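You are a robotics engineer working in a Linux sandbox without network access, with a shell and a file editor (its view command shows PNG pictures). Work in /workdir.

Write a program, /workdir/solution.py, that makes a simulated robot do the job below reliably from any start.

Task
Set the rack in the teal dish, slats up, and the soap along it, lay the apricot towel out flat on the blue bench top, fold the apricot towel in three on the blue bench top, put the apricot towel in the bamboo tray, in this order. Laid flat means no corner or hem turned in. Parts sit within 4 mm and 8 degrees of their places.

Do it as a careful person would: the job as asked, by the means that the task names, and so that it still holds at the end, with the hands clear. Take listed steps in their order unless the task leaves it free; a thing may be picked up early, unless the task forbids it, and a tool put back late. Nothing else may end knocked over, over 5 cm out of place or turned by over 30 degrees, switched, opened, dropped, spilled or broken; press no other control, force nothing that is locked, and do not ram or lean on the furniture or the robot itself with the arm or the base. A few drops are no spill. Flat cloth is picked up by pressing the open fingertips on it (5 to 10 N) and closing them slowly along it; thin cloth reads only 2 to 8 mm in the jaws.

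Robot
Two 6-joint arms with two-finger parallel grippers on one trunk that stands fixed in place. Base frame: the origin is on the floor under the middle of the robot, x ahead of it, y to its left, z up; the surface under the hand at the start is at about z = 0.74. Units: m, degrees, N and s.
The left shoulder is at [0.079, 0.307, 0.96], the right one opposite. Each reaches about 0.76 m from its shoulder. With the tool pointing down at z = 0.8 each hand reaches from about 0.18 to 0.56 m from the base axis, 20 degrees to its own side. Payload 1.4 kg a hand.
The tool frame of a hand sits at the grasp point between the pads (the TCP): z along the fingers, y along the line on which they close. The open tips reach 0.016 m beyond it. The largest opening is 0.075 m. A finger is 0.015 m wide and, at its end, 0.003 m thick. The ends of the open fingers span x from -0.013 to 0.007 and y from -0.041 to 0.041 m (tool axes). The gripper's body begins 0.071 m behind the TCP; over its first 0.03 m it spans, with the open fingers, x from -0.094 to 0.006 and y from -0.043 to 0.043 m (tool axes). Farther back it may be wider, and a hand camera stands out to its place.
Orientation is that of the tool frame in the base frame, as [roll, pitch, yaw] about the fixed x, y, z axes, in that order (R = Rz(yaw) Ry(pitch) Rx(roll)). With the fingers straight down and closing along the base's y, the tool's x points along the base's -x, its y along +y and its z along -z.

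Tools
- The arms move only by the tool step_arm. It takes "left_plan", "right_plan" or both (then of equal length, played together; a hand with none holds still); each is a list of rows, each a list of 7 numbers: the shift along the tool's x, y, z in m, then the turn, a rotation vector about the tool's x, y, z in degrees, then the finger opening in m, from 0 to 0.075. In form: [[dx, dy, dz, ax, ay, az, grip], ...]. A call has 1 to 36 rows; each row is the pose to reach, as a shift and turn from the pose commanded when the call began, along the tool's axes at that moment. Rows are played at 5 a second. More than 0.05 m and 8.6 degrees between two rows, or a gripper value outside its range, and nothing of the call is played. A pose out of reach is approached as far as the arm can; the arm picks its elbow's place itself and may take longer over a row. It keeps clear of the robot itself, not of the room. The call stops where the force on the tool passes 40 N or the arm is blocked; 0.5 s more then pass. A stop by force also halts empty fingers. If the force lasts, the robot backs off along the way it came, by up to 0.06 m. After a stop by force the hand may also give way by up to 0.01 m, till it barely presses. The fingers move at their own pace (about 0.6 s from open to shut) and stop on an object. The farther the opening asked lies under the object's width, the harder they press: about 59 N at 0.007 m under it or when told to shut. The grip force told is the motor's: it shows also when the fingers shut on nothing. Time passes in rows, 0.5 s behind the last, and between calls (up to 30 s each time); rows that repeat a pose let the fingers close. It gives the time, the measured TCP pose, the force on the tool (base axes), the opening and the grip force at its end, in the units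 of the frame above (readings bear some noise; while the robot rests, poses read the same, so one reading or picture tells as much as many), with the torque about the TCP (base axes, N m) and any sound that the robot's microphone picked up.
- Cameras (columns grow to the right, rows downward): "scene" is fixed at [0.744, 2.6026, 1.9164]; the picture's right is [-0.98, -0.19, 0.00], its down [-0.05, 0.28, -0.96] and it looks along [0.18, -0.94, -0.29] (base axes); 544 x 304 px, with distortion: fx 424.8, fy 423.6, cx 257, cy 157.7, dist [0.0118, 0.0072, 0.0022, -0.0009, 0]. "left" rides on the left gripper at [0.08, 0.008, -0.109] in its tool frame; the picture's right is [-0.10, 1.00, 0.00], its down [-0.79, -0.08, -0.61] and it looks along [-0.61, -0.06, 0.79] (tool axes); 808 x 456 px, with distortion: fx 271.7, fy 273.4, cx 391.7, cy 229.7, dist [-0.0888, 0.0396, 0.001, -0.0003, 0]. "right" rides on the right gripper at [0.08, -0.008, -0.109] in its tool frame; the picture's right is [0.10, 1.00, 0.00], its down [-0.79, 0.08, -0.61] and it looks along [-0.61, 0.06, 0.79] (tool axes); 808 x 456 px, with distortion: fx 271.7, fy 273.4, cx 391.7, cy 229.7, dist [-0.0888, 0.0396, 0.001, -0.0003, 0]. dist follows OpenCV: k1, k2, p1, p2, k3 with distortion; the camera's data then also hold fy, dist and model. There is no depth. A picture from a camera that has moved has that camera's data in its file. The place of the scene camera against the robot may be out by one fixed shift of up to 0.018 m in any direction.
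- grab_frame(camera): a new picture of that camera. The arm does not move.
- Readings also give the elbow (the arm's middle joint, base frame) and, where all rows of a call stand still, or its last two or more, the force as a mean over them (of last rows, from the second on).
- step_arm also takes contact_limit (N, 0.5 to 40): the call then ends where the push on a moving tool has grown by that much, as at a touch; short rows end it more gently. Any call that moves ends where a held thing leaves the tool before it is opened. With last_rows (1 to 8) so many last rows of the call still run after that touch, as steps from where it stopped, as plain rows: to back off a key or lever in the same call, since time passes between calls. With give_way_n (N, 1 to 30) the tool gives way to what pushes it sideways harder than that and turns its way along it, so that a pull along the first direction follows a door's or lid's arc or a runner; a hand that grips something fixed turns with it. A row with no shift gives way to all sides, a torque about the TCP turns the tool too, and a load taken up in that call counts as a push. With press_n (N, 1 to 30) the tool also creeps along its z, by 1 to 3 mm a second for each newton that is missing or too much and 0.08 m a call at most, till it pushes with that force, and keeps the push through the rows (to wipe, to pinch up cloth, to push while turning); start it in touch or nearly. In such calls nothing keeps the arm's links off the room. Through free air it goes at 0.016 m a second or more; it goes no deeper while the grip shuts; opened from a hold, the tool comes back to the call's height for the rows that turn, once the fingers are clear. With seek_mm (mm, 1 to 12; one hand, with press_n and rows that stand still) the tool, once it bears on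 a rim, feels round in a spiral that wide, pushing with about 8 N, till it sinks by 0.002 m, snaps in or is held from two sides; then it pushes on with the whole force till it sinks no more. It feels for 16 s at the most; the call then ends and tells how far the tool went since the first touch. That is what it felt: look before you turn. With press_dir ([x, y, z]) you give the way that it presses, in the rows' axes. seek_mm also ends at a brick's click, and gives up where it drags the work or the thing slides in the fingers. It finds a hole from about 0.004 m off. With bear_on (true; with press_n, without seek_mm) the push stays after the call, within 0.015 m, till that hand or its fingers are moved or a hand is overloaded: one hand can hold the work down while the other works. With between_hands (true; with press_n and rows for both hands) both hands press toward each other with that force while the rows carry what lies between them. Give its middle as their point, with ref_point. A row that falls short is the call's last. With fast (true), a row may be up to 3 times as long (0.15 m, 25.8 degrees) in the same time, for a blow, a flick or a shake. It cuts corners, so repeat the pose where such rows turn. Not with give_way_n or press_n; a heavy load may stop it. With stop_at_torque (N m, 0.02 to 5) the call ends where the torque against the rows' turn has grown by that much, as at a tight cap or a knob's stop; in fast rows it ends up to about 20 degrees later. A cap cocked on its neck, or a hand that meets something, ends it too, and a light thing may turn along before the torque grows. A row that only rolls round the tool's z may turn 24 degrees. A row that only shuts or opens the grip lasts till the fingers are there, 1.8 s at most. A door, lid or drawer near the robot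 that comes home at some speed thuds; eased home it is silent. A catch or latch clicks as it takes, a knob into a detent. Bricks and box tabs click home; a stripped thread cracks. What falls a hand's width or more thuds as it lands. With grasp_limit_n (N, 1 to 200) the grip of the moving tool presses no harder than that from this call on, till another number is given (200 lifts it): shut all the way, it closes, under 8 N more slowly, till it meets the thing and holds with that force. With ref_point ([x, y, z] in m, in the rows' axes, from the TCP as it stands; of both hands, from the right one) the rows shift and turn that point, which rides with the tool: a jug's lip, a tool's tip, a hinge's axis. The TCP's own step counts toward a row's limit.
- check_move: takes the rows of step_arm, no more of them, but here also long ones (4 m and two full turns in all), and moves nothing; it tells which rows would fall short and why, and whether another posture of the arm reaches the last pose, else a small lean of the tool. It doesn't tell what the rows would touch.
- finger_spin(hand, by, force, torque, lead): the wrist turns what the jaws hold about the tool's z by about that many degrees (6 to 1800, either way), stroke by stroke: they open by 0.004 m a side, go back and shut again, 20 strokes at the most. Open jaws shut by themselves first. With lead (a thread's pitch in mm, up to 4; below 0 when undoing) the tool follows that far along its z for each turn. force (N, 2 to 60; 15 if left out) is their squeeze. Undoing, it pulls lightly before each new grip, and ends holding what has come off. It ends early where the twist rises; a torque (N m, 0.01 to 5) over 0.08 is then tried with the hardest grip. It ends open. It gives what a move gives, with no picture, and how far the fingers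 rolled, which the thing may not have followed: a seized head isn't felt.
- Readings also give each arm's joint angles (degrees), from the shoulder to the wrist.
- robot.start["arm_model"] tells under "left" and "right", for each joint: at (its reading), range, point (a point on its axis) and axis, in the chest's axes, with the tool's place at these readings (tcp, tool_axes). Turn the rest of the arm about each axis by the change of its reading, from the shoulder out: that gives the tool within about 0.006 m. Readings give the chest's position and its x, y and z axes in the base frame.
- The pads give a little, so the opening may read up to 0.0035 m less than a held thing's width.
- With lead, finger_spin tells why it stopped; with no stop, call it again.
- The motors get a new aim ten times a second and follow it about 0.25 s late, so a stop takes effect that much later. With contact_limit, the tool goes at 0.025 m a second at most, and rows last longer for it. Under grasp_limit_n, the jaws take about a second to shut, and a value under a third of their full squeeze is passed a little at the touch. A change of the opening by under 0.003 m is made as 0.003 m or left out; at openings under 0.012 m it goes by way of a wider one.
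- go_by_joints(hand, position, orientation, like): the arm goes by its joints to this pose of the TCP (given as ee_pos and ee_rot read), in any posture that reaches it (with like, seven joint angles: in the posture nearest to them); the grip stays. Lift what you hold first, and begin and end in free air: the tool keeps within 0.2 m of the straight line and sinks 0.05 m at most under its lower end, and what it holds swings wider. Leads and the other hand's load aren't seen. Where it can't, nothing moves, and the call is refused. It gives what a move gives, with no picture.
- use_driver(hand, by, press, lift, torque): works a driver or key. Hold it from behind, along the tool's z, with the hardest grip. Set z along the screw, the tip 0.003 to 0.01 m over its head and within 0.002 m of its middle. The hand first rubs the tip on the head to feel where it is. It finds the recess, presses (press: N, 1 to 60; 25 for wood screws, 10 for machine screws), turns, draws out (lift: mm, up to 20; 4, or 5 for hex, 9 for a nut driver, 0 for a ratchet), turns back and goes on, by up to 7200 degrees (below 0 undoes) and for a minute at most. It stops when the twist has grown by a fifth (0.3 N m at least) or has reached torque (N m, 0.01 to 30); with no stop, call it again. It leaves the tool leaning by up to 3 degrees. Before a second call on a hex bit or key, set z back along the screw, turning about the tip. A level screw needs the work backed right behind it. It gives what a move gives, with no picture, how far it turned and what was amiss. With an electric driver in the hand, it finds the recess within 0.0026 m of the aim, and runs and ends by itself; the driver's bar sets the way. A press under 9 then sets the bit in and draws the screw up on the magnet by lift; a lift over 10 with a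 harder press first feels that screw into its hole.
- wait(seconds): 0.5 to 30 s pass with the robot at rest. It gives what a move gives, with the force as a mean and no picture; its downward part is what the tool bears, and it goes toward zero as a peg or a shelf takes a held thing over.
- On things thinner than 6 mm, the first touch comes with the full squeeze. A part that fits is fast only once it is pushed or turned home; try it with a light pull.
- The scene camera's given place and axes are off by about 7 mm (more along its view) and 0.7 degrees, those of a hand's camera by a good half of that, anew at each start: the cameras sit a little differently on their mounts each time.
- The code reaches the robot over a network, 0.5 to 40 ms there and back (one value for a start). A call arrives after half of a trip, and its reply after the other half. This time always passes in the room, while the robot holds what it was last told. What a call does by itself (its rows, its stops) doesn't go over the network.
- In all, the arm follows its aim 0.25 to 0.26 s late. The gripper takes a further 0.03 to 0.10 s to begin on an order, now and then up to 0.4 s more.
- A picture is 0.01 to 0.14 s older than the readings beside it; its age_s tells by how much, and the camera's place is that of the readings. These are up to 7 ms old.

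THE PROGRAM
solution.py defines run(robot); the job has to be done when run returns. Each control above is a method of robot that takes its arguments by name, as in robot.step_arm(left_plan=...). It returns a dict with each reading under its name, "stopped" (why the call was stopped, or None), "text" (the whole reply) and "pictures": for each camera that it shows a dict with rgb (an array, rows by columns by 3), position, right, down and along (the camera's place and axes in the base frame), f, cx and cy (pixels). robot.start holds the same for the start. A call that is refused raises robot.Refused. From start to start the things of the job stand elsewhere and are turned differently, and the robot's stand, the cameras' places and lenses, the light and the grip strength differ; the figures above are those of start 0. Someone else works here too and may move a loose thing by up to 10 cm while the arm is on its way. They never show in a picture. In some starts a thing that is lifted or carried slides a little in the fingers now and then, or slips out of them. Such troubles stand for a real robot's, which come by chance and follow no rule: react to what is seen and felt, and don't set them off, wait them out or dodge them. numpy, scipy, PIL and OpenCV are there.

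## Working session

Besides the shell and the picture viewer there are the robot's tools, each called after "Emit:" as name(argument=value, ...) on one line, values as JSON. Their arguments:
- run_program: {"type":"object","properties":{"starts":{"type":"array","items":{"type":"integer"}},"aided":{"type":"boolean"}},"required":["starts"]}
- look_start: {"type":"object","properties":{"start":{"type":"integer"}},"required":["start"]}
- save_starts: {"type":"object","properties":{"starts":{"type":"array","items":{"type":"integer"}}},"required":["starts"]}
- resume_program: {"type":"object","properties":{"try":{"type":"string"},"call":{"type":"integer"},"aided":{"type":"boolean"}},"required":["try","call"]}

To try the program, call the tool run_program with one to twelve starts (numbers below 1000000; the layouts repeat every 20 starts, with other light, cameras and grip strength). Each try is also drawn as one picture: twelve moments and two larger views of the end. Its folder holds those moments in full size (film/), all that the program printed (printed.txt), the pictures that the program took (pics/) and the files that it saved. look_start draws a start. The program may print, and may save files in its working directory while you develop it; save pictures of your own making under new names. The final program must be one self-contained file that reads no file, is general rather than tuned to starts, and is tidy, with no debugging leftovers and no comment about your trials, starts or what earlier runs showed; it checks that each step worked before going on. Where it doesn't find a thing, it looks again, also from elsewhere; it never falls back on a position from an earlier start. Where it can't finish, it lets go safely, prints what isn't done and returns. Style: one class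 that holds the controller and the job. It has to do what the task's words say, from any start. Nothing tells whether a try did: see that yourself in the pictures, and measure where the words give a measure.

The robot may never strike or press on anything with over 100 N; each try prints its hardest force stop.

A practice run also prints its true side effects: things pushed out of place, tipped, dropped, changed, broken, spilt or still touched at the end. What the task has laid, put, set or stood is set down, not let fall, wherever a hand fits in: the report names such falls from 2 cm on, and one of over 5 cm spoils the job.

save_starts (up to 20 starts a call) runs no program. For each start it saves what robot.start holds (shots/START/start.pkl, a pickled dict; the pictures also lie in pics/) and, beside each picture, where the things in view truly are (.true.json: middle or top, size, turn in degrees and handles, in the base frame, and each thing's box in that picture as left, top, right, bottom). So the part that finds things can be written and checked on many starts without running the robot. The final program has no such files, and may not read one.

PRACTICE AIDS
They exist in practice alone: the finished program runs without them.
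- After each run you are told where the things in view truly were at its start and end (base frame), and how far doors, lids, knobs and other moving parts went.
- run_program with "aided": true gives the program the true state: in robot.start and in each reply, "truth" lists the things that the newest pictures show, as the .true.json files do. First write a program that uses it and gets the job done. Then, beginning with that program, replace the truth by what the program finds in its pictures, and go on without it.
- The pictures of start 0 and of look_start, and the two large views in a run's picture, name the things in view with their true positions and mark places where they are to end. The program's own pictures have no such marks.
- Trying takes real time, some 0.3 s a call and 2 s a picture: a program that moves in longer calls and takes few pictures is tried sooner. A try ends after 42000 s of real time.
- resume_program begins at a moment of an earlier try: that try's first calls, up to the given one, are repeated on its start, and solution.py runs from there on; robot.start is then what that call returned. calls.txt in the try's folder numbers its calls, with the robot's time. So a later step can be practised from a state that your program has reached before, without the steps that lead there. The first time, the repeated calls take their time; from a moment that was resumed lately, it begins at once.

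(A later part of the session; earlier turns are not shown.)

```bash
cd /workdir/dev; cat part4_cloth.py part7_fold.py part8_job.py
```

```text
    # ------------------------------------------------------------------ handling cloth

    def obstacle_height(self, point, margin):
        """Height of what stands on the bench within a margin of a point."""
        return max(tall * (self.distance(name, point) < margin) for name, tall in STANDING.items())

    def can_be(self, hand, place, axes):
        """Whether the arm reaches a TCP pose with its camera clear of the bench and what stands on it."""
        camera = place + axes @ CAMERA_BODY
        return self.slack(hand, place, axes) > 3 and camera[2] - TOP - self.obstacle_height(camera, 0.035) > 0.033

    def pinch_pose(self, hand, tip, along=None):
        """The easiest TCP pose with both fingertips level at a point, closing along a heading if it can."""
        radial, options = heading(tip - SHOULDER[hand]), []
        for yaw in radial + np.arange(-90, 91, 7.5):
            for tilt in np.arange(0, 43, 3):
                axes = facing(yaw, tilt)
                place = tip - axes @ TIP
                if min(self.slack(hand, place + [0, 0, up], axes) for up in (0.0, 0.04)) > 3:
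                    if self.can_be(hand, place, axes):
                        miss = abs(wrap(yaw + 90 - along, 180)) if along is not None else 0.0
                        options.append((tilt + miss + 0.2 * abs(yaw - radial), place, axes))
                    break
        return min(options, key=lambda option: option[0])[1:] if options else None

    def air_pose(self, hand, tip, least=0.0, roll=0.0, lean=0.0):
        """TCP pose with the fingertips at a point, tilted outward by least or by as much as the reach needs."""
        best, tilt = None, least
        while tilt < 104:
            axes = rot(2, heading(tip - SHOULDER[hand])) @ rot(1, -tilt) @ rot(0, lean) @ rot(2, roll) @ DOWN
            room = self.slack(hand, tip - axes @ TIP, axes, joints=5)
            if best is None or room > best[0]:
                best = room, tip - axes @ TIP, axes
            if room > 7:
                break
            tilt += np.clip((7 - room) / 4, 0.4, 6.0)
        return best[1:]

    @staticmethod
    def attitude(hand, place, axes):
        """The tilt, roll and lean of a TCP pose, as air_pose takes them."""
        local = rot(2, -heading(place + axes @ TIP - SHOULDER[hand])) @ axes @ DOWN
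        pitch, lean, roll = Rotation.from_matrix(local).as_euler("YXZ", degrees=True)
        return np.array([-pitch, roll, lean])

    def sweep(self, paths, attitudes, speed=0.15):
        """Lead one or both hands' fingertips along equally many points each, starting and ending gently."""
        lines = {hand: np.array([self.tip(hand), *path]) for hand, path in paths.items()}
        legs = np.max([np.linalg.norm(np.diff(line, axis=0), axis=1) for line in lines.values()], 0)
        marks = np.r_[0, np.cumsum(legs + 1e-6)]
        changes = {hand: (self.attitude(hand, *self.pose(hand)), np.array(attitudes[hand], float)) for hand in paths}
        count = int(max(marks[-1] / speed * 5, *(np.abs(b - a).max() / 7 for a, b in changes.values()))) + 5
        pace = np.minimum(1.0, np.minimum(np.arange(count) + 0.5, np.arange(count)[::-1] + 0.5) / 5)
        along = np.cumsum(pace) / pace.sum() * marks[-1]
        rows = {}
        for hand, line in lines.items():
            tips = np.stack([np.interp(along, marks, line[:, k]) for k in range(3)], 1)
            start, end = changes[hand]
            rows[hand] = [(*self.air_pose(hand, tip, *(start + (end - start) * part)), self.grip[hand])
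                          for tip, part in zip(tips, np.minimum(1.0, along / min(marks[-1], 0.4)))]
        return self.play_rows(rows)

    def press(self, hand, openings, force, give):
        """Press the fingertips down while they go through these openings; give: how far a leaning hand slides for it."""
        axes = self.pose(hand)[1]
        back = axes.T @ (axes[:, 2] * [-give, -give, 0.0])
        plan = [[float(v) for v in (*(back * (i + 1) / len(openings)), 0, 0, 0, opening)] for i, opening in enumerate(openings)]
        self.step(**{hand + "_plan": plan}, press_n=force, press_dir=[float(v) for v in -axes[2]], grasp_limit_n=200)
        self.grip[hand], self.lead[hand] = float(openings[-1]), np.zeros(6)

    def pinch(self, hand, place, axes, opening=0.05, force=7, pile=0.006):
        """Pinch up cloth that lies up to pile high under a TCP pose, from just above; tells whether it is in the jaws."""
        self.move(hand, place + [0, 0, pile + 0.004], axes, opening, pace=0.015)
        for attempt in range(3):
            before = self.tip(hand)[2]
            self.press(hand, [opening] * 8, force, 0.0 if attempt else 0.01)
            if self.tip(hand)[2] < max(TOP + min(pile, 0.016) + 0.004, before - 0.003 if attempt else 0.0):
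                break
        if self.tip(hand)[2] > TOP + pile + 0.006:
            return False
        self.press(hand, [*np.arange(opening - 0.006, 0.0115, -0.006), 0.0], force, 0.02)
        self.move(hand, self.pose(hand)[0] + [0, 0, 0.035], pace=0.015)
        return self.has_cloth(hand)

    def has_cloth(self, hand):
        return 0.0012 < self.width(hand) < 0.026 and self.grip[hand] == 0.0

    def let_go(self, hands, opening=OPEN):
        """Open hands and draw them up, back and sideways out of the cloth."""
        self.set_grip(hands, opening, 3)
        paths, attitudes = {}, {}
        for hand in hands:
            self.hold[hand] = None
            place, axes = self.pose(hand)
            clear = self.tip(hand) + axes[:, 0] * [0, 0.06, 0] - 0.025 * axes[:, 2] + [0, 0, 0.025]
            paths[hand], attitudes[hand] = [clear, clear + [-0.03, 0.015 * SIDE[hand], 0.05]], self.attitude(hand, place, axes)
        self.sweep(paths, attitudes, 0.13)

    def take_from_basket(self):
        """Pinch the towel up out of its basket, off its middle so that one corner will hang lowest."""
        hand = "right"
        if "basket" not in self.found:
            self.find("basket", hand)
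        self.park([OTHER[hand]])
        for attempt in range(8):
            place, axes = self.thing("basket")
            ways = sorted((axes @ [i, j, 0] for i in (-1, 1) for j in (-1, 1)),
                          key=lambda way: way[0] - 2 * way[1])
            way = ways[attempt // 2]
            pose = self.pinch_pose(hand, place + 0.035 * way, heading(way) + 90)
            if pose is None:
                continue
            self.rise([hand], 0.1)
            self.follow({hand: [(pose[0] + [0, 0, up], pose[1], 0.052) for up in (0.11, 0.07)]}, hold=1)
            self.look(hand)
            if np.linalg.norm(self.thing("basket")[0] - place) > 0.012:
                continue
            if self.pinch(hand, *pose, 0.052, pile=0.024):
                self.hold[hand] = "anywhere"
                self.on_bench.discard("basket")
                self.sweep({hand: [at(self.tip(hand), 0.08), at(place, 0.2), at(place, 0.47), at(HANG[hand], HANG_HEIGHT)]},
                           {hand: (0, SIDEWAYS[hand], 0)}, 0.16)
                return
            self.set_grip([hand], OPEN)

    def lowest_end(self, view, hung, near):
        """How the lowest end of a towel that hangs from a point shows, taken to lie as far off as the point near.

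        Gives the ray to its tip, and the width and middle of its lowest few centimetres.
        """
        mask = cv2.morphologyEx(view.mask["towel"].astype(np.uint8), cv2.MORPH_OPEN, np.ones((2, 2), np.uint8))
        contours = [c[:, 0] for c in cv2.findContours(mask, cv2.RETR_EXTERNAL, cv2.CHAIN_APPROX_NONE)[0]
                    if cv2.contourArea(c) > 150]
        if not contours:
            return None
        ways = (self.rays(view, np.vstack(contours)) * view.scale + view.shift) @ view.axes.T
        ahead = unit((near - view.place) * [1, 1, 0])
        points = view.place + ways * ((near - view.place) @ ahead / np.maximum(ways @ ahead, 1e-3))[:, None]
        points = points[(np.linalg.norm((points - hung)[:, :2], axis=1) < 0.16) & (np.abs(hung[2] - points[:, 2] - 0.36) < 0.2)]
        if len(points) < 30:
            return None
        tip = points[points[:, 2] < points[:, 2].min() + 0.002].mean(0)
        sideways = np.cross([0, 0, 1], ahead)
        across = (points - tip)[points[:, 2] < tip[2] + 0.04] @ sideways
        across = across[np.abs(across) < 0.07]
        return SimpleNamespace(ray=(view.place, tip), width=np.ptp(across), yaw=heading(tip - view.place),
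                               aside=sideways * np.clip((across.min() + across.max()) / 2, -0.02, 0.02))

    @staticmethod
    def crossing(rays):
        """The point nearest to some rays, each through two points, and how far it is from each."""
        across = [np.eye(3) - np.outer(unit(b - a), unit(b - a)) for a, b in rays]
        point = np.linalg.solve(sum(across), sum(m @ a for m, (a, _) in zip(across, rays)))
        return point, np.array([np.linalg.norm(m @ (point - a)) for m, (a, _) in zip(across, rays)])

    def sight_corner(self, hand):
        """Look at the hanging towel's lowest corner from all sides that the hand reaches: (corner, sightings)."""
        holder = OTHER[hand]
        hung = self.tip(holder)
        radial, corner, sights = heading(hung - SHOULDER[hand]), at(hung, 0.17), []
        self.rise([hand], 0.15)
        for swing in (35, 13, -10, -32, -55):
            yaw = radial + swing * SIDE[hand]
            back, tilt = (0.14, 62) if sights else (0.17, 52)
            middle = at((corner + hung) / 2, np.clip(corner[2] - TOP, 0.09, 0.3) + 0.06)
            if self.move(hand, middle - back * rot(2, yaw)[:, 0], facing(yaw, tilt), OPEN, hold=1):
                break
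            sight = self.lowest_end(self.look(hand), hung, corner)
            while not sights and self.has_cloth(holder):
                drop = min(0.1 if sight is None else sight.ray[1][2] - TOP - 0.18, hung[2] - TOP - 0.42)
                if drop < 0.07:
                    break
                self.sweep({holder: [hung - [0, 0, drop]]}, {holder: self.attitude(holder, *self.pose(holder))}, 0.1)
                hung = self.tip(holder)
                sight = self.lowest_end(self.look(hand), hung, corner)
            if not self.has_cloth(holder):
                return None, []
            if sight:
                sights.append(sight)
                corner = self.crossing([s.ray for s in sights[-3:]])[0] if len(sights) > 1 else sight.ray[1]
                if np.linalg.norm((corner - hung)[:2]) > 0.15:
                    corner = sight.ray[1]
        if len(sights) < 3:
            return None, []
        while True:
            corner, misses = self.crossing([s.ray for s in sights])
            if misses.max() < 0.01 or len(sights) == 3:
                return corner, sorted(sights, key=lambda sight: sight.width)
            del sights[misses.argmax()]

    def take_lowest(self, hand):
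        """Take the lowest corner of the towel that hangs from the other hand, as nearly edge on as can be."""
        corner, sights = self.sight_corner(hand)
        for attempt, sight in enumerate(sights[:3]):
            yaw, hung = sight.yaw, self.tip(OTHER[hand])
            ahead = rot(2, yaw)[:, 0]
            axes = next((a for a in (facing(yaw, tilt) for tilt in (85, 78, 72, 66, 58))
                         if all(self.can_be(hand, corner + [0, 0, 0.015] - back * ahead, a) for back in (0.0, 0.045, 0.09))), None)
            if axes is None or corner[2] < TOP + 0.075:
                continue
            now = self.pose(hand)[0]
            ring = [corner + [0, 0, 0.06] - 0.14 * rot(2, a)[:, 0] for a in np.linspace(heading(corner - now), yaw, 4)[1:]]
            self.follow({hand: [(p, facing(heading(corner - p), 66), OPEN) for p in ring]
                        + [(corner + [0, 0, 0.015] - 0.09 * ahead, axes, OPEN)]}, hold=2)
            fresh = self.lowest_end(self.look(hand), hung, corner)
            if fresh is None or np.linalg.norm(fresh.ray[1] - corner) > 0.08 or fresh.ray[1][2] < TOP + 0.07:
                continue
            goal = fresh.ray[1] + fresh.aside + [0, 0, 0.015] + 0.004 * ahead
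            self.note("fresh", fresh.ray[1], round(yaw), round(fresh.width, 3))
            self.follow({hand: [(goal - 0.06 * ahead, axes, None), (goal, axes, None)]}, pace=0.02, hold=1)
            self.set_grip([hand], 0.0, 4, grasp_limit_n=200)
            if self.has_cloth(hand) and self.width(hand) < (0.008 if attempt else 0.0055):
                self.hold[hand] = "hanging"
                return True
            self.set_grip([hand], OPEN, 2)
            self.move(hand, goal - 0.1 * ahead, axes, pace=0.025)
        return False

    # ------------------------------------------------------------------ folding

    def take_short_edge(self, towel):
        """Get both corners of the flat towel's right end in hand; its far corner is out of reach at first.

        The towel is lifted by its near corners and laid down askew, so that this far corner trails
        within reach of the left hand.
        """
        if not all(self.take_near_corner(hand, towel) for hand in HANDS):
            return False
        site = self.site()
        near = max(site[0] + 0.02, 0.48)
        far = min(near + 0.25, 0.76)
        if self.TURN == "U":
            attitudes = {"left": self.edge_attitude("left", site), "right": (0, 50, 0)}
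            self.turn_line({"right": at((near, 0.14), 0.33), "left": at((far, 0.42), 0.33)}, attitudes)
            self.note("askew")
            if not self.both_hold():
                return False
            self.sweep({"right": [at((near, 0.14), 0.26), at((near + 0.025, 0.1), 0.2), at((near + 0.12, -0.1), 0.06)],
                        "left": [at((far, 0.42), 0.26), at((far, 0.39), 0.2), at((far, 0.25), 0.1)]}, attitudes, 0.11)
            self.let_go(["left"], 0.05)
            self.note("trailed")
            corner = at((near + 0.01, 0.07), 0.0)
            return self.has_cloth("right") and self.take_corner("left", self.corners_near("left", corner), corner, 0.1)
        start = {hand: self.tip(hand) for hand in HANDS}
        attitudes = {"left": (0, -20, 0), "right": (0, -60, 0)}
        self.sweep({"right": [at(start["right"] + [0.04, 0.03, 0], 0.2), at((near + 0.07, -0.08), 0.24), at((near + 0.02, 0.15), 0.045)],
                    "left": [at(start["left"] + [0.08, 0.0, 0], 0.1), at((far - 0.04, 0.25), 0.14), at((far, 0.42), 0.1)]}, attitudes, 0.11)
        self.let_go(HANDS, 0.05)
        self.note("trailed")
        for hand, corner in (("left", at((near, 0.16), 0.0)), ("right", at((near + 0.08, -0.08), 0.0))):
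            if not self.take_corner(hand, self.corners_near(hand, corner), corner, 0.1):
                return False
        return True

    def fold(self):
        """Lower the towel by the corners of one end, to and fro, so that it lies in three layers; gives its measures."""
        site = self.site()
        far_side = np.array([site[0] + 0.165, np.clip(site[1], 0.03, 0.06)])
        attitudes = {hand: self.edge_attitude(hand, site) for hand in HANDS}
        if self.TURN == "U":
            attitudes["right"] = (0, 75, 0)

        def ends(back, height):
            return {hand: at(far_side + [-back, (TOWEL[1] / 2 - 0.028) * SIDE[hand]], height) for hand in HANDS}

        for stroke, first, second, last in self.FOLD:
            self.turn_line(ends(0.02, 0.49), attitudes)
            self.note("long curtain")
            for steps in (((0.0, 0.47),), ((0.0, 0.43), (stroke, first)), ((0.007, second),), ((last, 0.05),)):
                if not self.both_hold():
                    return None
                self.sweep({hand: [ends(*step)[hand] for step in steps] for hand in HANDS}, attitudes, 0.09)
                self.note("stroke")
        self.let_go(HANDS, 0.035)
        towel = self.inspect(at(far_side - [0.075, 0.0], 0.0), 0.012)
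        return towel if self.is_folded(towel) else None

    @staticmethod
    def is_folded(towel):
        """Whether the towel's outline is a neat rectangle of its width by a third of its length."""
        if towel is None:
            return False
        short, long = sorted((towel.span, towel.depth))
        return abs(short - TOWEL[0] / 3) < 0.04 and abs(long - TOWEL[1]) < 0.035 and towel.area > 0.85 * short * long

    # ------------------------------------------------------------------ into the tray

    def end_pose(self, towel, end):
        """The left hand's TCP pose for taking an end of the folded towel, with one finger on it and one beside it."""
        inset, lean, opening, _ = self.END
        tip = at(end - inset * towel.across, opening / 2 * np.sin(np.radians(lean)))
        pose = self.pinch_pose("left", tip, heading(towel.across))
        if pose is None:
            return None
        axes = turn(-lean * towel.ahead) @ pose[1]
        return tip - axes @ TIP, axes

    def take_stack(self, towel):
        """Pinch all three layers of the folded towel at its left end."""
        hand, end = "left", towel.middle + towel.across * towel.span / 2
        pose = self.end_pose(towel, end)
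        self.make_room(OTHER[hand])
        end = pose and self.edge_near(self.hover(hand, pose[0] + [0, 0, 0.02], pose[1]), end, towel.across)
        pose = None if end is None else self.end_pose(towel, end)
        if pose is not None and self.pinch(hand, *pose, self.END[2], 9, pile=0.03) and self.width(hand) > self.END[3]:
            return True
        self.note("thin", self.width(hand))
        self.let_go([hand])
        return False

    def put_in_tray(self, towel):
        """Carry the folded towel by one end and lay it in the tray; tells whether it lies there."""
        hand = "left"
        self.views_of({hand: self.thing("tray")[0]}, 0.1, 0.25, 15)
        for _ in range(3):
            if self.take_stack(towel):
                break
            towel = self.inspect(towel.middle, 0.012)
            if not self.is_folded(towel):
                return False
        else:
            return False
        self.note("stack", self.width(hand))
        self.hold[hand] = "anywhere"
        start = self.tip(hand)
        place, axes = self.thing("tray")
        along = axes[:, 0] * np.sign(axes[0, 0])
        yaw = wrap(heading(self.pose(hand)[1][:, 1]) - 90)

        def carry(points, yaw, speed):
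            roll = np.clip(yaw - heading(points[-1] - SHOULDER[hand]), -104, 104)
            self.sweep({hand: points}, {hand: (0, roll, 0)}, speed)
            return self.has_cloth(hand)

        def over_tray(ahead, height):
            return at(place + (ahead - TOWEL[1] / 2) * along, height)

        lift = [at(start - aside * towel.across, height) for aside, height in ((0.0, 0.05), (0.05, 0.18), (0.11, 0.31))]
        lower = [over_tray(*step) for step in ((0.26, 0.26), (0.23, 0.21), (0.14, 0.14), (0.06, 0.07), (0.02, 0.04), (0.02, 0.024))]
        turned = yaw + heading(along) + 90 - heading(towel.ahead)
        for tag, points, angle, speed in (("lifted", lift, yaw, 0.1), ("over tray", [over_tray(0.26, 0.31)], turned, 0.1), ("down", lower, turned, 0.08)):
            if not carry(points, angle, speed):
                return False
            self.note(tag)
        self.set_grip([hand], 0.03, 3)
        self.hold[hand] = None
        self.follow({hand: [(self.pose(hand)[0] + shift, None, None) for shift in ([0, 0, 0.01] - 0.008 * along, [0, 0, 0.06] - 0.03 * along)]},
                    pace=0.012)
        return self.in_tray()

    def in_tray(self):
        """Whether the towel lies folded inside the tray."""
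        place = self.thing("tray")[0]
        views = [view for aside in (-0.06, 0.06) for view in self.views_of({"left": place + [0.03, aside, 0]}, 0.06, 0.27, 5)]
        towel = self.measure(self.chart(views, 0.018))
        self.note("inspect", towel)
        return self.is_folded(towel) and all(self.distance("tray", c) < 0.008 for c in towel.corners.values())

    # ------------------------------------------------------------------ the job

    def towel_job(self):
        """Lay the towel out, fold it and put it in the tray; from the start again if it comes apart."""
        if "tray" not in self.found:
            self.find("tray", "left")
        for _ in range(5):
            del self.done[2:]
            towel = self.spread_out()
            self.done.append("flat")
            towel = self.take_short_edge(towel) and self.fold()
            if towel:
                self.done.append("folded")
                if self.put_in_tray(towel):
                    self.done.append("in the tray")
                    return
        raise RuntimeError("the towel kept coming apart")
```

```bash
cd /workdir/dev; cat part5_clothsight.py part6_spread.py
```

```text
    # ------------------------------------------------------------------ seeing the towel on the bench

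    def views_of(self, points, back=0.08, height=0.17, tilt=32.0):
        """For each hand a picture of the bench around a point, from behind it, so that the fingers hide little."""
        self.rise(list(points), min(height, 0.1))
        ways = {}
        for hand, point in points.items():
            tip = at(point - back * unit((point - SHOULDER[hand]) * [1, 1, 0]), height)
            ways[hand] = [(*self.air_pose(hand, tip, tilt), OPEN)]
        self.follow(ways, hold=1)
        return [self.look(hand) for hand in points]

    def chart(self, views, height=0.003):
        """The bench from above in cells of CELL: where cloth and bare bench show, and the cloth's outlines, largest first."""
        origin = self.thing("bench")[0][:2] - np.array(SIZE["bench"][:2]) / 2
        shape = (np.array(SIZE["bench"][:2]) / CELL).astype(int)
        points = np.c_[origin + np.indices(shape).reshape(2, -1).T * CELL, np.full(shape.prod(), TOP + height)]
        plain = (np.min([self.distance(name, points) for name in STANDING], 0) > 0.015).reshape(shape)
        beside_basket = (self.distance("basket", points) < 0.02).reshape(shape)
        votes, orange, pale = np.zeros(shape), np.zeros(shape, bool), np.zeros(shape, bool)
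        for view in views:
            pixels = self.project(view, points).reshape(*shape, 2)
            r, g, b = np.moveaxis(self.sample(view.relative, pixels), 2, 0)
            inside = ((pixels > 2) & (pixels < np.array(view.dark.shape[::-1]) - 3)).all(2)
            towel, bright = (inside & (self.sample(view.mask[name].astype(np.float32), pixels) > 0.5)
                             for name in ("towel", "wood or towel"))
            warm = inside & plain & (r > 1.62 * b) & (r > 1.08 * g) & (g > 1.15 * b) & (r > 0.55)
            bare = inside & (r < 1.62 * b) & (b > 0.3) & (b > 0.8 * g) & ~towel
            votes += ((towel | warm) * 1.0 - bare) / np.linalg.norm(points - view.place, axis=1).reshape(shape) ** 3
            orange |= towel | (bright & plain)
            pale |= inside & (r > 1.12 * b) & (b > 0.6)
        cloth = cv2.morphologyEx((votes > 0).astype(np.uint8), cv2.MORPH_OPEN, np.ones((2, 2), np.uint8))
        stripe = pale & (cv2.morphologyEx(cloth, cv2.MORPH_CLOSE, cv2.getStructuringElement(cv2.MORPH_ELLIPSE, (21, 21))) > 0)
        count, labels = cv2.connectedComponents(cloth | stripe)
        share = np.bincount(labels[orange], minlength=count) / np.bincount(labels.ravel())
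        cloth = ((share > 0.15)[labels] & (labels > 0)).astype(np.uint8)
        contours = sorted(cv2.findContours(cloth, cv2.RETR_EXTERNAL, cv2.CHAIN_APPROX_NONE)[0], key=cv2.contourArea, reverse=True)
        return SimpleNamespace(origin=origin, cloth=cloth, bare=((votes < 0) | beside_basket) & (cloth == 0),
                               outlines=[origin + c[:, 0, ::-1] * CELL for c in contours if cv2.contourArea(c) * CELL ** 2 > 0.0012])

    @staticmethod
    def cells(chart, layer, points):
        """A layer of a chart at points; False off the chart."""
        index = np.round((np.atleast_2d(points)[:, :2] - chart.origin) / CELL).astype(int)
        inside = ((index >= 0) & (index < layer.shape)).all(1)
        return inside & (layer[tuple(np.where(inside, index.T, 0))] > 0)

    def corners_in(self, chart):
        """Square corners of the cloth against the bare bench: (place, heading into the cloth, length of the shorter leg)."""
        found = []
        for outline in chart.outlines:
            ring = np.vstack([outline, outline[:1]])
            marks = np.r_[0, np.cumsum(np.linalg.norm(np.diff(ring, axis=0), axis=1))]
            line = np.stack([np.interp(np.arange(0, marks[-1], CELL), marks, ring[:, k]) for k in range(2)], 1)
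            ahead, behind = np.roll(line, -12, 0) - line, np.roll(line, 12, 0) - line
            sharp = (ahead * behind).sum(1) / (np.linalg.norm(ahead, axis=1) * np.linalg.norm(behind, axis=1) + 1e-9)
            for i in np.flatnonzero((sharp > -0.45) & (sharp >= np.max([np.roll(sharp, k) for k in range(-8, 9)], 0))):
                legs = []
                for sense in (1, -1):
                    run = line[(i + sense * np.arange(3, 50)) % len(line)]
                    middle = run[:17].mean(0)
                    way = np.linalg.svd(run[:17] - middle)[2][0]
                    way = way * np.sign(way @ (middle - line[i]))
                    astray = np.abs((run - middle) @ [way[1], -way[0]]) > 0.0022 + 0.00007 * np.arange(len(run))
                    legs.append((middle, way, (3 + np.argmax(np.r_[astray, True])) * CELL))
                (p, u, m), (q, v, n) = legs
                if abs(u @ v) > 0.3 or min(m, n) < 0.038:
                    continue
                corner = p + u * np.linalg.solve(np.c_[u, -v], q - p)[0]
                steps = np.arange(0.0, 0.036, 0.005)[:, None]
                outside = np.vstack([corner + steps * u - 0.008 * v, corner + steps * v - 0.008 * u])
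                filled = self.cells(chart, chart.cloth, corner + (steps + 0.006) * (u + v) / 1.4).all()
                if filled and self.cells(chart, chart.bare, outside).mean() > 0.75 and np.linalg.norm(corner - line[i]) < 0.007:
                    found.append((at(corner, 0.0), heading(u + v), min(m, n)))
        return found

    def edge_near(self, chart, point, outward):
        """Where the cloth ends against the bare bench, on the line through a point; None if that doesn't show."""
        steps, ends = np.arange(-0.06, 0.06, CELL), []
        for aside in np.arange(-0.04, 0.041, 0.005):
            line = point + aside * np.cross([0, 0, 1], outward) + steps[:, None] * outward
            cloth = np.flatnonzero(self.cells(chart, chart.cloth, line))
            if len(cloth) > 3 and self.cells(chart, chart.bare, line)[cloth[-1]:cloth[-1] + 5].any():
                ends.append(steps[cloth[-1]] + CELL / 2)
        return point + np.median(ends) * outward if len(ends) > 3 else None

    @staticmethod
    def measure(chart):
        """The largest piece of cloth in a chart: its span from left to right and its depth, and how true its corners are."""
        if not chart.outlines:
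            return None
        outline = chart.outlines[0].astype(np.float32)
        ahead, across, _ = rot(2, wrap(cv2.minAreaRect(outline)[2], 90)).T
        local = outline @ np.array([ahead, across])[:, :2].T
        corners = {(i, j): at(outline[(local @ [i, j]).argmax()], 0.0) for i in (-1, 1) for j in (-1, 1)}
        low, high = np.percentile(local, [8, 92], axis=0)
        return SimpleNamespace(chart=chart, ahead=ahead, across=across, corners=corners, area=cv2.contourArea(outline),
                               middle=at(np.array([ahead, across]).T @ (low + high) / 2, 0.0),
                               depth=high[0] - low[0], span=high[1] - low[1], extent=np.ptp(local, axis=0),
                               diagonal=min(np.linalg.norm(corners[1, j] - corners[-1, -j]) for j in (-1, 1)))

    def inspect(self, middle, height=0.003):
        """Measure the towel with both hands' cameras, from above and behind a point."""
        points = {hand: middle + [-0.07, 0.16 * SIDE[hand], 0.0] for hand in HANDS}
        towel = self.measure(self.chart(self.views_of(points, 0.14, 0.3, 22), height))
        self.note("inspect", towel)
        return towel

    # ------------------------------------------------------------------ laying the towel out

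    def site(self):
        """The middle of the towel's near edge when it lies flat: as near and as central as the things around allow."""
        grid = np.array([[x, y, 0.0] for x in np.linspace(0, TOWEL[1], 10) for y in np.linspace(-0.5, 0.5, 16) * TOWEL[0]])
        spots = np.array([at((x, y), 0.0) for x in np.arange(0.44, 0.64, 0.005) for y in np.arange(-0.06, 0.2, 0.01)])
        lack = sum(np.maximum(0.0, margin - self.distance(name, spots[:, None] + grid).min(1))
                   for name, margin in (("dish", 0.035), ("basket", 0.018), ("tray", 0.018)))
        return spots[(12 * lack + spots[:, 0] + 0.5 * np.abs(spots[:, 1] - 0.03)).argmin()]

    @staticmethod
    def farthest(site, half, reach):
        """How far beyond the site both hands get, that far to its sides, with a reach from their shoulders."""
        return SHOULDER["left"][0] + np.sqrt(reach ** 2 - (SHOULDER["left"][1] - half + abs(site[1])) ** 2) - site[0]

    def turn_line(self, ends, attitudes):
        """Lead both hands to new points, turning the towel between them as a line that grows no longer than at its ends."""
        (a0, b0), (a1, b1) = [self.tip(hand) for hand in HANDS], [ends[hand] for hand in HANDS]
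        d0, d1 = a0 - b0, a1 - b1
        paths = {hand: [] for hand in HANDS}
        for t in np.arange(1, 9) / 8:
            angle = np.arctan2(d0[2], d0[1]) * (1 - t) + np.arctan2(d1[2], d1[1]) * t
            length = np.hypot(*d0[1:]) * (1 - t) + np.hypot(*d1[1:]) * t
            span = np.array([d0[0] * (1 - t) + d1[0] * t, length * np.cos(angle), length * np.sin(angle)]) * (1 - 0.2 * t * (1 - t))
            for hand in HANDS:
                paths[hand].append((a0 + b0) / 2 * (1 - t) + (a1 + b1) / 2 * t + SIDE[hand] * span / 2)
        return self.sweep(paths, attitudes)

    def apart(self):
        return np.linalg.norm(self.tip("left") - self.tip("right"))

    def hand_over(self, hand):
        """With both hands on the hanging towel, bring them level and let go with the other one."""
        site, half = self.site(), 0.45 * self.apart()
        self.turn_line({h: at(site + [0.1, half * SIDE[h], 0], 0.3) for h in HANDS}, {h: (40, SIDEWAYS[h], 0) for h in HANDS})
        if self.has_cloth(hand):
            self.let_go([OTHER[hand]])

    def make_room(self, hand):
        """Take a free hand out of the middle of the bench."""
        if self.tip(hand)[1] * SIDE[hand] < 0.17:
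            self.rise([hand], 0.13)
            self.move(hand, *self.air_pose(hand, at((0.42, 0.24 * SIDE[hand]), 0.22), 40), OPEN)

    def hang(self, hand, lean=0.0):
        """Let the towel hang from a hand alone, clear of the bench; tells whether it does."""
        tip, top = self.tip(hand), at(HANG[hand], HANG_HEIGHT - 0.0005 * abs(lean))
        ahead, height = max(self.site()[0] + 0.08, top[0]), tip[2] - TOP
        path = [top]
        if height < 0.4:
            self.make_room(OTHER[hand])
            path = [at(tip, max(0.1, height)), at((ahead, 0.7 * tip[1]), max(0.33, height)), at((ahead, 0.3 * tip[1]), 0.55), top]
        if lean or np.linalg.norm(tip - top) > 0.04:
            self.sweep({hand: path}, {hand: (60, SIDEWAYS[hand], lean)}, 0.16)
        return self.has_cloth(hand) and np.linalg.norm(self.tip(hand) - top) < 0.05

    def set_down(self, hand):
        """Lay what a hand has of the towel loosely on the bench, and let go."""
        self.make_room(OTHER[hand])
        site = self.site() + [0.0, 0.05 * SIDE[hand], 0.0]
        height = max(0.1, self.tip(hand)[2] - TOP)
        steps = ((0.08, height), (0.08, min(height, 0.3)), (0.14, 0.06))
        self.sweep({hand: [at(self.tip(hand), height), *(at(site + [ahead, 0, 0], up) for ahead, up in steps)]}, {hand: (0, 0, 0)})
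        self.let_go([hand])

    def lay_flap(self):
        """With the towel held by two opposite corners, lay it down so that its free corners trail toward the robot."""
        site, half = self.site(), min(self.apart(), 0.48) / 2
        far = min(0.2, self.farthest(site, half, 0.72))
        attitudes = {hand: (55, SIDEWAYS[hand], 0) for hand in HANDS}

        def end(hand, ahead, height):
            return at(site + [ahead, half * SIDE[hand], 0], height)

        self.turn_line({hand: end(hand, 0.0, 0.33) for hand in HANDS}, attitudes)
        self.note("spread")
        if self.both_hold():
            self.sweep({hand: [end(hand, *step) for step in ((0.005, 0.245), (0.055, 0.18), (far, 0.065))] for hand in HANDS},
                       attitudes, 0.12)

    def corner_pose(self, hand, corner):
        """The TCP pose for pinching a corner that lies on the bench."""
        place, inward, _ = corner
        return self.pinch_pose(hand, place + 0.034 * rot(2, inward)[:, 0], inward + 90 + 12 * SIDE[hand])

    def hover(self, hand, place, axes):
        """Go over a TCP pose at the bench, with the fingers out of the camera's way, and look: the chart."""
        above = place + [0, 0, 0.055] - 0.025 * unit(axes[:, 0] * [-1, -1, 0])
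        self.rise([hand], 0.08)
        self.follow({hand: [(above + [0, 0, 0.04], axes, OPEN), (above, axes, OPEN)]}, hold=1)
        return self.chart([self.look(hand)])

    def corners_near(self, hand, point):
        """The corners that lie flat around a point and point toward the robot."""
        corners = self.corners_in(self.chart(self.views_of({hand: point})))
        self.note("corners", corners)
        return [corner for corner in corners if abs(corner[1]) < 100]

    def take_corner(self, hand, corners, near, within):
        """Pinch up one of the corners that lie within some distance of a point; tells whether the hand has it."""
        corners = [c for c in corners if np.linalg.norm(c[0] - near) < within and self.corner_pose(hand, c)]
        for corner in (2 * sorted(corners, key=lambda c: np.linalg.norm(c[0] - near) - c[2]))[:2]:
            again = [c for c in self.corners_in(self.hover(hand, *self.corner_pose(hand, corner)))
                     if np.linalg.norm(c[0] - corner[0]) < 0.03]
            self.note("again", again)
            pose = self.corner_pose(hand, again[0]) if again else None
            if pose is None:
                continue
            if self.pinch(hand, *pose) and self.width(hand) < 0.0065:
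                self.hold[hand] = "flat"
                self.grip_turn[hand] = wrap(heading(pose[1][:, 1]) - 90 - again[0][1])
                return True
            self.let_go([hand])
        return False

    def take_near_corner(self, hand, towel):
        """Pinch up the towel's near corner on a hand's side, if it lies flat."""
        near, inward = towel.corners[-1, SIDE[hand]], heading(towel.ahead) - 45 * SIDE[hand]
        if self.lies_flat(towel) and self.take_corner(hand, [(near, inward, 0.1)], near, 0.04):
            return True
        return self.take_corner(hand, self.corners_near(hand, near), near, 0.07)

    def draw_nearer(self, hand, point):
        """Rake cloth that lies too far out for a pinch toward the robot, with shut fingertips."""
        back = unit((SHOULDER[hand] - point) * [1, 1, 0])
        self.rise([hand], 0.12)
        self.follow({hand: [(*self.air_pose(hand, at(point, height), 0, SIDEWAYS[hand]), 0.0) for height in (0.12, 0.04)]})
        axes = self.pose(hand)[1]
        rows = [[float(v) for v in (*(axes.T @ back * length), 0, 0, 0, 0)] for length in np.r_[[0.0] * 12, np.arange(1, 9) * 0.011]]
        self.step(**{hand + "_plan": rows}, press_n=5, press_dir=[float(v) for v in -axes[2]])
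        self.move(hand, self.pose(hand)[0] + [0, 0, 0.1], opening=OPEN)

    def take_anywhere(self, towel):
        """Pinch the towel up wherever a hand gets at it."""
        depth = cv2.distanceTransform(towel.chart.cloth, cv2.DIST_L2, 3) * CELL
        cells = np.argwhere(depth[::5, ::5] > min(0.022, 0.7 * depth.max())) * 5
        points = np.c_[towel.chart.origin + cells * CELL, np.full(len(cells), TOP)]
        outline = towel.chart.outlines[0].astype(np.float32)
        points = [p for p in points if cv2.pointPolygonTest(outline, (p[0], p[1]), False) > 0 and self.distance("dish", p) > 0.045
                  and min(abs(self.distance(name, p)) for name in ("tray", "basket")) > 0.035]
        options = sorted(((np.linalg.norm((p - SHOULDER[hand])[:2]), hand, p) for p in points for hand in HANDS), key=lambda o: o[0])
        if not options:
            raise RuntimeError("the towel lies where no hand gets at it")
        poses = [(hand, self.pinch_pose(hand, point)) for _, hand, point in options[:72:6]]
        poses = [(hand, pose) for hand, pose in poses if pose]
        if not poses:
            self.draw_nearer(*options[0][1:])
        for hand, pose in poses[::3]:
            self.make_room(OTHER[hand])
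            self.hover(hand, pose[0] + [0, 0, 0.03], pose[1])
            if self.pinch(hand, *pose, 0.055, pile=0.035):
                self.hold[hand] = "anywhere"
                return
            self.let_go([hand])

    def take_hold(self, towel):
        """Pinch up both near corners of a towel that lies nearly flat, else one corner, else any part of it."""
        nearly_flat = towel.area > 0.82 * TOWEL[0] * TOWEL[1] and abs(towel.span - TOWEL[0]) < 0.04
        for hand in HANDS:
            if nearly_flat or (towel.area > 0.03 and not any(self.hold.values())):
                self.take_near_corner(hand, towel)
        if not any(self.hold.values()):
            self.take_anywhere(towel)

    def edge_attitude(self, hand, site):
        """How a hand is turned while it has a corner of a long edge."""
        if self.hold[hand] == "hanging":
            return 50, SIDEWAYS[hand], 0
        radial = heading(site + [0, 0.2 * SIDE[hand], 0] - SHOULDER[hand])
        return 0, np.clip(self.grip_turn[hand] - 45 * SIDE[hand] - radial, -35, 35), 0

    def lay_down(self):
        """Let the towel hang by both corners of a long edge, lay it down and let go.

        By corners that were pinched up flat, it is drawn toward the robot and comes to lie flat.
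        Else it is drawn away, so that its free corners lie flat within reach.
        """
        site, half = self.site(), TOWEL[0] / 2 - 0.025
        attitudes = {hand: self.edge_attitude(hand, site) for hand in HANDS}

        def ends(ahead, height):
            return {hand: at(site + [ahead, half * SIDE[hand], 0], height) for hand in HANDS}

        self.turn_line(ends(0.13, 0.34), attitudes)
        self.note("curtain")
        if "hanging" in self.hold.values():
            steps = (0.0, 0.31), (0.0, 0.27), (0.03, 0.21), (0.12, 0.11), (min(0.23, self.farthest(site, half, 0.71)), 0.055)
        else:
            far = min(0.31, self.farthest(site, half, 0.765))
            steps = (far, 0.31), (far, 0.27), (far - 0.03, 0.21), (far - 0.17, 0.06), (0.055, 0.035), (0.025, 0.03), (0.025, 0.012)
        for part in (steps[:1], steps[1:]):
            if not self.both_hold():
                return
            self.sweep({hand: [ends(*step)[hand] for step in part] for hand in HANDS}, attitudes, 0.11)
        self.note("laid")
        if self.both_hold():
            self.let_go(HANDS, 0.05)

    def both_hold(self):
        return all(self.has_cloth(hand) for hand in HANDS)

    def find_second_corner(self, holder, misses):
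        """One step from a hold with one hand toward both corners of a long edge; tells whether it got on."""
        taker = OTHER[holder]
        if not (self.hang(holder, (0, 30, -30)[misses % 3] * SIDE[holder]) and self.take_lowest(taker)):
            return False
        self.note("taken", round(self.apart(), 3))
        if self.hold[holder] == "anywhere" or self.apart() < 0.37:
            self.hand_over(taker)
            return True
        self.lay_flap()
        if not self.both_hold():
            return False
        self.let_go([taker])
        self.note("flap")
        site = self.site()
        places = {hand: site + [0.02, 0.13 * SIDE[hand], 0] for hand in HANDS}
        corners = self.corners_near(taker, places[taker])
        free = {hand: any(np.linalg.norm(c[0] - places[hand]) < 0.1 for c in corners) for hand in HANDS}
        if free[holder] and not free[taker]:
            self.let_go([holder])
            self.take_corner(holder, self.corners_near(holder, places[holder]), places[holder], 0.1)
            return self.hold[holder] is not None
        if not self.take_corner(taker, corners, places[taker], 0.1):
            return False
        if not free[holder] and self.hold[holder] == "hanging":
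            # The other flap is rolled up; it unrolls when the towel hangs from the new corner alone.
            self.let_go([holder])
            return True
        # The other flap may lie over the edge between the hands: it falls off when that edge is steep.
        low = at((site[0] + 0.1, self.tip(taker)[1]), 0.07)
        self.turn_line({taker: low, holder: low + [0.02, 0.14 * SIDE[holder], 0.35]},
                       {hand: self.edge_attitude(hand, site) for hand in HANDS})
        self.note("steep")
        return True

    def find_towel(self):
        """Measure the towel where it is laid out; look over the whole bench if it isn't there."""
        towel = self.inspect(self.site() + [TOWEL[1] / 2, 0, 0])
        if towel is None or towel.area < 0.012:
            towel = self.measure(self.chart(list(self.lookouts("right"))))
        if towel is None:
            raise RuntimeError("the towel is not to be seen")
        return towel

    def lies_flat(self, towel):
        """Whether the whole towel shows, with no corner or hem turned in, on the bare bench top."""
        clear = all(self.distance(name, np.array(list(towel.corners.values()))).min() > -0.003 for name in STANDING)
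        return (clear and towel.area > 0.94 * TOWEL[0] * TOWEL[1] and towel.diagonal > np.hypot(*TOWEL) - 0.023
                and towel.span > TOWEL[0] - 0.022 and towel.depth > TOWEL[1] - 0.014)

    def spread_out(self):
        """Lay the towel out flat, from wherever it is; gives its measures."""
        misses = 0
        for _ in range(self.ROUNDS):
            for hand in HANDS:
                if self.hold[hand] and not self.has_cloth(hand):
                    self.let_go([hand])
            holders = [hand for hand in HANDS if self.hold[hand]]
            self.note("round", self.hold)
            if len(holders) == 2:
                self.lay_down()
            elif holders and misses < 4:
                misses = 0 if self.find_second_corner(holders[0], misses) else misses + 1
            elif holders:
                self.set_down(holders[0])
                misses = 0
            elif "basket" in self.on_bench:
                self.take_from_basket()
                self.on_bench.discard("basket")
            else:
                towel = self.find_towel()
                if self.lies_flat(towel):
                    return towel
                self.take_hold(towel)
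        raise RuntimeError("the towel would not lie flat")
```

```bash
cd /workdir/dev; cat ev.sh lg.sh; cat harness.py; ./ev.sh '021_start12*' | cut -c1-220
```

```text
#!/bin/bash
# ev.sh run-glob : compact events
for r in $(ls -d /workdir/runs/$1 | sort -t t -k3 -n); do echo "== ${r##*/}"; python3 - $r/log.txt <<'P'
import sys,re,ast
out=[]
for l in open(sys.argv[1]):
    if '## ' not in l: continue
    w=l.split('## ')[1].split(); t=w[0]
    if t=='round': out.append('\n '+w[1]+':'+''.join(k[0].upper()+v[0] for k,v in re.findall(r"'(left|right)': '(\w+)'",l)))
    elif t=='fresh': out.append('f'+w[-3])
    elif t=='taken': out.append('T%s %s'%(w[2][1:],' '.join(x for x in w[3:5] if x[0] in 'LR')))
    elif t in('corners','again'): out.append(t[0]+'['+','.join(re.findall(r"'([A-D]\d+)'",l))+']')
    elif t=='inspect':
        m=re.search(r'span (\S+) depth (\S+) .*area (\S+) diag (\S+) flat (\w).*TRUE (\S+)',l); out.append('I(%s)'%(' '.join(m.groups()).replace('0.','.') if m else 'none'))
    elif t=='site': out.append(l.split('site')[1].strip())
    else: out.append(t+'('+l.split()[-1].replace('0.','.')+')')
print(' '.join(out))
P
done
#!/bin/bash
# lg.sh run-glob regex [cols]
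for r in $(ls -d /workdir/runs/$1 | sort -t t -k3 -n); do echo "== ${r##*/}"; grep -v '^[0-9]* look' $r/log.txt | sed 's/play_rows<//; s/\], \[/|/g; s/, /,/g; s/0\./\./g' | grep -E "$2" | cut -c1-${3:-140}; done


# ======================= development harness (not part of the final program) =======================
import re, os, sys, pickle, time, traceback
sys.path.insert(0, '/workdir/dev')
import overlay
np.set_printoptions(precision=3, suppress=True, linewidth=200)
START = int(os.getcwd().split('start')[-1]) if 'start' in os.getcwd() else 0
LOG = open('log.txt', 'w', buffering=1)
def log(*a): print(*a, file=LOG)
class Spy:
    def __init__(s, robot, n=0):
        s.r = robot; s.start = robot.start; s.Refused = robot.Refused; s.n = n; s.job = None; s.truth = {}; s.t0 = time.time(); s.time = 0
        for t in robot.start.get('truth', []): s.truth[t['name']] = t
    def __getattr__(s, name):
        f = getattr(s.r, name)
        def g(**k):
            s.save(); r = f(**k); s.n += 1; s.time = r.get('time_s', s.time)
            for t in r.get('truth', []): s.truth[t['name']] = t
            who = '<'.join(fr.name for fr in traceback.extract_stack()[-2:-7:-1] if fr.name not in ('step', 'follow', 'look', 'run', 'main', '<module>'))
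            if name == 'step_arm':
                hs = [h for h in HANDS if h + '_plan' in k]; s.job.reading.update(r)
                log(s.n, '%.1f' % s.time, who, len(k[hs[0] + '_plan']), *[f"{h[0].upper()}{(s.job.tip(h) - [0, 0, TOP]).round(3)} w{r[h + '_gripper_width']:.4f} F{r[h + '_wrist_force']}" for h in hs], (r['stopped'] or '')[:90], *[x[:200] for x in r['text'].splitlines() if re.search('short|reach|clear of|itself', x)][:1])
            return r
        return g
    def save(s):
        d = {k: v for k, v in s.job.__dict__.items() if k != 'robot'}
        d['reading'] = {k: v for k, v in d['reading'].items() if k not in ('pictures', 'text')}
        os.makedirs('st', exist_ok=True); pickle.dump(d, open(f'st/{s.n}.pkl', 'wb'))
class Dev(BenchJob):
    def look(s, hand):
        before = {k: pickle.loads(pickle.dumps(v)) for k, v in s.__dict__.items() if k not in ('robot', 'reading')}
        before['reading'] = {k: v for k, v in s.reading.items() if k not in ('pictures', 'text')}
        v = super().look(hand); n = s.robot.n
        pickle.dump(dict(pic=v.picture, cam=hand, job=before, truth=dict(s.robot.truth)), open(f'p{n:03d}_{hand}.pkl', 'wb'))
        t = s.towel_truth()
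        log(n, 'look', hand, sorted(v.seen - {'bench'}))
        return v
    def report(s, tag, name, pose):
        d = s.thing('dish'); e = pose[0] + pose[1][:, 2] * SIZE[name][2] / 2 - d[0] - [0, 0, .008]
        log('   ', tag, name, 'est', (e * 1e3).round(1), round(wrap(heading(pose[1][:, 0]) - heading(d[1][:, 0]), 180), 1), round(np.degrees(np.arccos(min(1, pose[1][2, 2])))), 'true', s.true_off(name, 'dish'))
    def held_pose(s, v, name, held):
        h = super().held_pose(v, name, held); s.report('held' if h is not held else 'NOT SEEN held', name, (v.tool[0] + v.tool[1] @ h[0], v.tool[1] @ h[1])); return h
    def part_seen(s, v, name):
        p = super().part_seen(v, name)
        if p is not None and np.linalg.norm(p[0] - s.thing('dish')[0]) < .05: s.report('seen', name, p)
        return p
    def shift(s):
        return np.r_[s.thing('dish')[0][:2] - s.robot.truth['teal soap dish']['centre'][:2], 0]
    def corners(s): return np.array(s.towel_truth()['own_corners']) + s.shift()
    def say(s, tag):
        t = s.towel_truth(); log('  ##', tag, t['own_corners'], t['lies_open'], t['top_z'])
    def note(s, tag, *x):
        K = s.corners() - [0, 0, TOP]; t = s.towel_truth()
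        def nm(p): d = np.linalg.norm(K + [0, 0, TOP] - p, axis=1); return 'ABCD'[d.argmin()] + '%d' % (d.min() * 1e3)
        if tag in ('corners', 'again'): log('  ##', tag, [(c[0][:2].round(3).tolist(), round(c[1]), round(float(c[2]), 3), nm(c[0])) for c in x[0]])
        elif tag == 'inspect':
            w = x[0]; d = lambda a, b: int(np.linalg.norm(K[a] - K[b]) * 1e3)
            log('  ##', tag, s.robot.n, w and 'mid %s yaw %d span %.3f depth %.3f ext %s area %.4f diag %.3f flat %s' % (w.middle[:2].round(3), heading(w.ahead), w.span, w.depth, w.extent.round(3), w.area, w.diagonal, s.lies_flat(w)),
                'TRUE', t['lies_open'], 'top', int((t['top_z'] - TOP) * 1e3), 'diag', d(0, 2), d(1, 3), (K * 1e3).round().astype(int).tolist(), {k: v for k, v in t.items() if k not in ('name', 'centre', 'corners', 'own_corners', 'top_z', 'lies_open', 'box')} or '')
        elif tag == 'fresh': log('  ##', tag, (x[0] - [0, 0, TOP]).round(3), nm(x[0]), *x[1:])
        else: log('  ##', tag, s.robot.n, *x, *[h[0].upper() + nm(s.tip(h)) for h in HANDS if s.has_cloth(h)], (K * 1e3).round().astype(int).tolist(), *(['box', ((np.array(t['corners']) + s.shift())[:, :2] * 1e3).round().astype(int).tolist(), 'top', int((t['top_z'] - TOP) * 1e3)] if tag in ('stroke', 'down') else []), t['lies_open'])
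        if tag == 'round' and s.robot.time > s.LIMIT: raise RuntimeError('time')
        for h in s.SNAP.get(tag, ()):
            pic = s.robot.grab_frame(camera=h)['pictures'][h]; pickle.dump(dict(pic=pic), open(f'p{s.robot.n:03d}_{tag.replace(" ", "")}.pkl', 'wb'))
    LIMIT, SNAP = 1e9, {}
    def towel_truth(s): return s.robot.truth.get('apricot towel')
    def true_off(s, a, b):
        T = s.robot.truth; N = dict(dish='teal soap dish', rack='slatted soap rack', soap='lavender guest soap')
        if N[a] not in T or N[b] not in T: return None
        A, B = T[N[a]], T[N[b]]
        return '%s %d %d' % (((np.array(A['centre']) - B['centre']) * 1e3).round().astype(int), wrap(A['yaw'] - B['yaw'], 180), A['tilt'])
def begin(robot, resume=None):
    """resume=(try, call): take the job's state from that try"""
    spy = Spy(robot, resume[1] if resume else 0)
    if resume:
        J = Dev.__new__(Dev); J.__dict__.update(pickle.load(open(f'/workdir/runs/{resume[0]}/st/{resume[1]}.pkl', 'rb'))); J.robot = spy
    else:
        J = Dev(spy)
    spy.job = J
    return J
== 021_start120
[0.465 0.03  0.74 ] 
 9: 
 18:Ra fC8 fC4 T.336 LC16 RA73 
 43:Lh fA110 T.372 LC17 RA113 spread(.31) flap(.31) c[B7,A111] 
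 64:Lh fA76 T.385 LC17 RA56 spread(.17) 
 83:Lh fA70 T.378 LC18 RA50 spread(.32) flap(.39) c[A67] 
 104:Lh fA35 T.363 LC19 RA37 
 123:Rh fC48 fC24 T.363 LC8 RA36 
 149:Lh fA10 fA18 T.392 LC5 RA28 spread(.3) flap(.32) c[A44,A60,B11] a[B11] 
 184:Rf fC2 T.372 LC18 RA85 spread(.24) flap(.39) c[B8,C61,D69] a[D76] steep(.18) 
 215:LfRf
== 021_start121
[0.44 0.08 0.74] 
 9: 
 18:Ra fC5 fC1 T.322 LC22 RA97 
 43:Lh fA9 T.454 LC20 RA21 spread(.24) flap(.47) c[B6] a[B8] a[B9] 
 81:Rf fD3 T.472 LD22 RB27 spread(.34) flap(.56) c[D65,C5,A7] a[C5] steep(.17) 
 109:LfRf curtain(.24) laid(.89) 
 114: I(.430 .258 .1093 .497 F .94) c[C15] a[C13] c[B6,A9] a[B8] 
 133:LfRf curtain(.2) laid(.76) 
 138:Lf fA11 T.453 LC30 RA24 spread(.23) flap(.44) c[D8] c[C17,D6] a[D6] 
 169:Lf
== 021_start122
[0.44 0.03 0.74] 
 9: 
 18:Ra fC17 T.313 LC37 RA83 
 37:Lh fA16 T.444 LC37 RA29 spread(.27) flap(.42) c[B5,D4] a[B8] a[] 
 68:Lh fA20 T.447 LC35 RA27 spread(.26) flap(.42) c[B10,A10,D4] a[B10] a[B12] 
 107:Lh fA17 T.43 LC37 RA43 spread(.35) flap(.43) c[B12,A7,D4] a[B14] a[] 
 140:Lh fA8 T.456 LC37 RA21 spread(.29) flap(.44) c[B11,A7,D3] a[] a[] 
 168:Lh 
 173:
== 021_start123
[0.44 0.03 0.74] 
 9: 
 18:Ra fC3 T.331 LC25 RA113 
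 37:Lh fA5 T.451 LC22 RA18 spread(.28) flap(.44) c[D3] c[D3] a[D3] a[D4] 
 76:Lf fB6 fB6 T.451 LD31 RB26 spread(.32) flap(.39) c[A9,B5] a[A11] steep(.17) 
 111:LfRf curtain(.21) laid(.81) 
 116: I(.429 .257 .1038 .479 F .86) c[B45,C50,D6] a[D6] c[A7] a[A8] 
 135:LfRf curtain(.19) laid(.91) 
 140: I(.432 .270 .1113 .498 T .98) a[D10] a[A7] askew(.2) trailed(.66) c[C16,B9] a[B10] a[B11] 
 176:Rf fC8 T.482 LC10 RA33 spread(.25) flap(.44) c[B10,D70,D6] c[B10,A27] a[B11] 
 209:Rf
```

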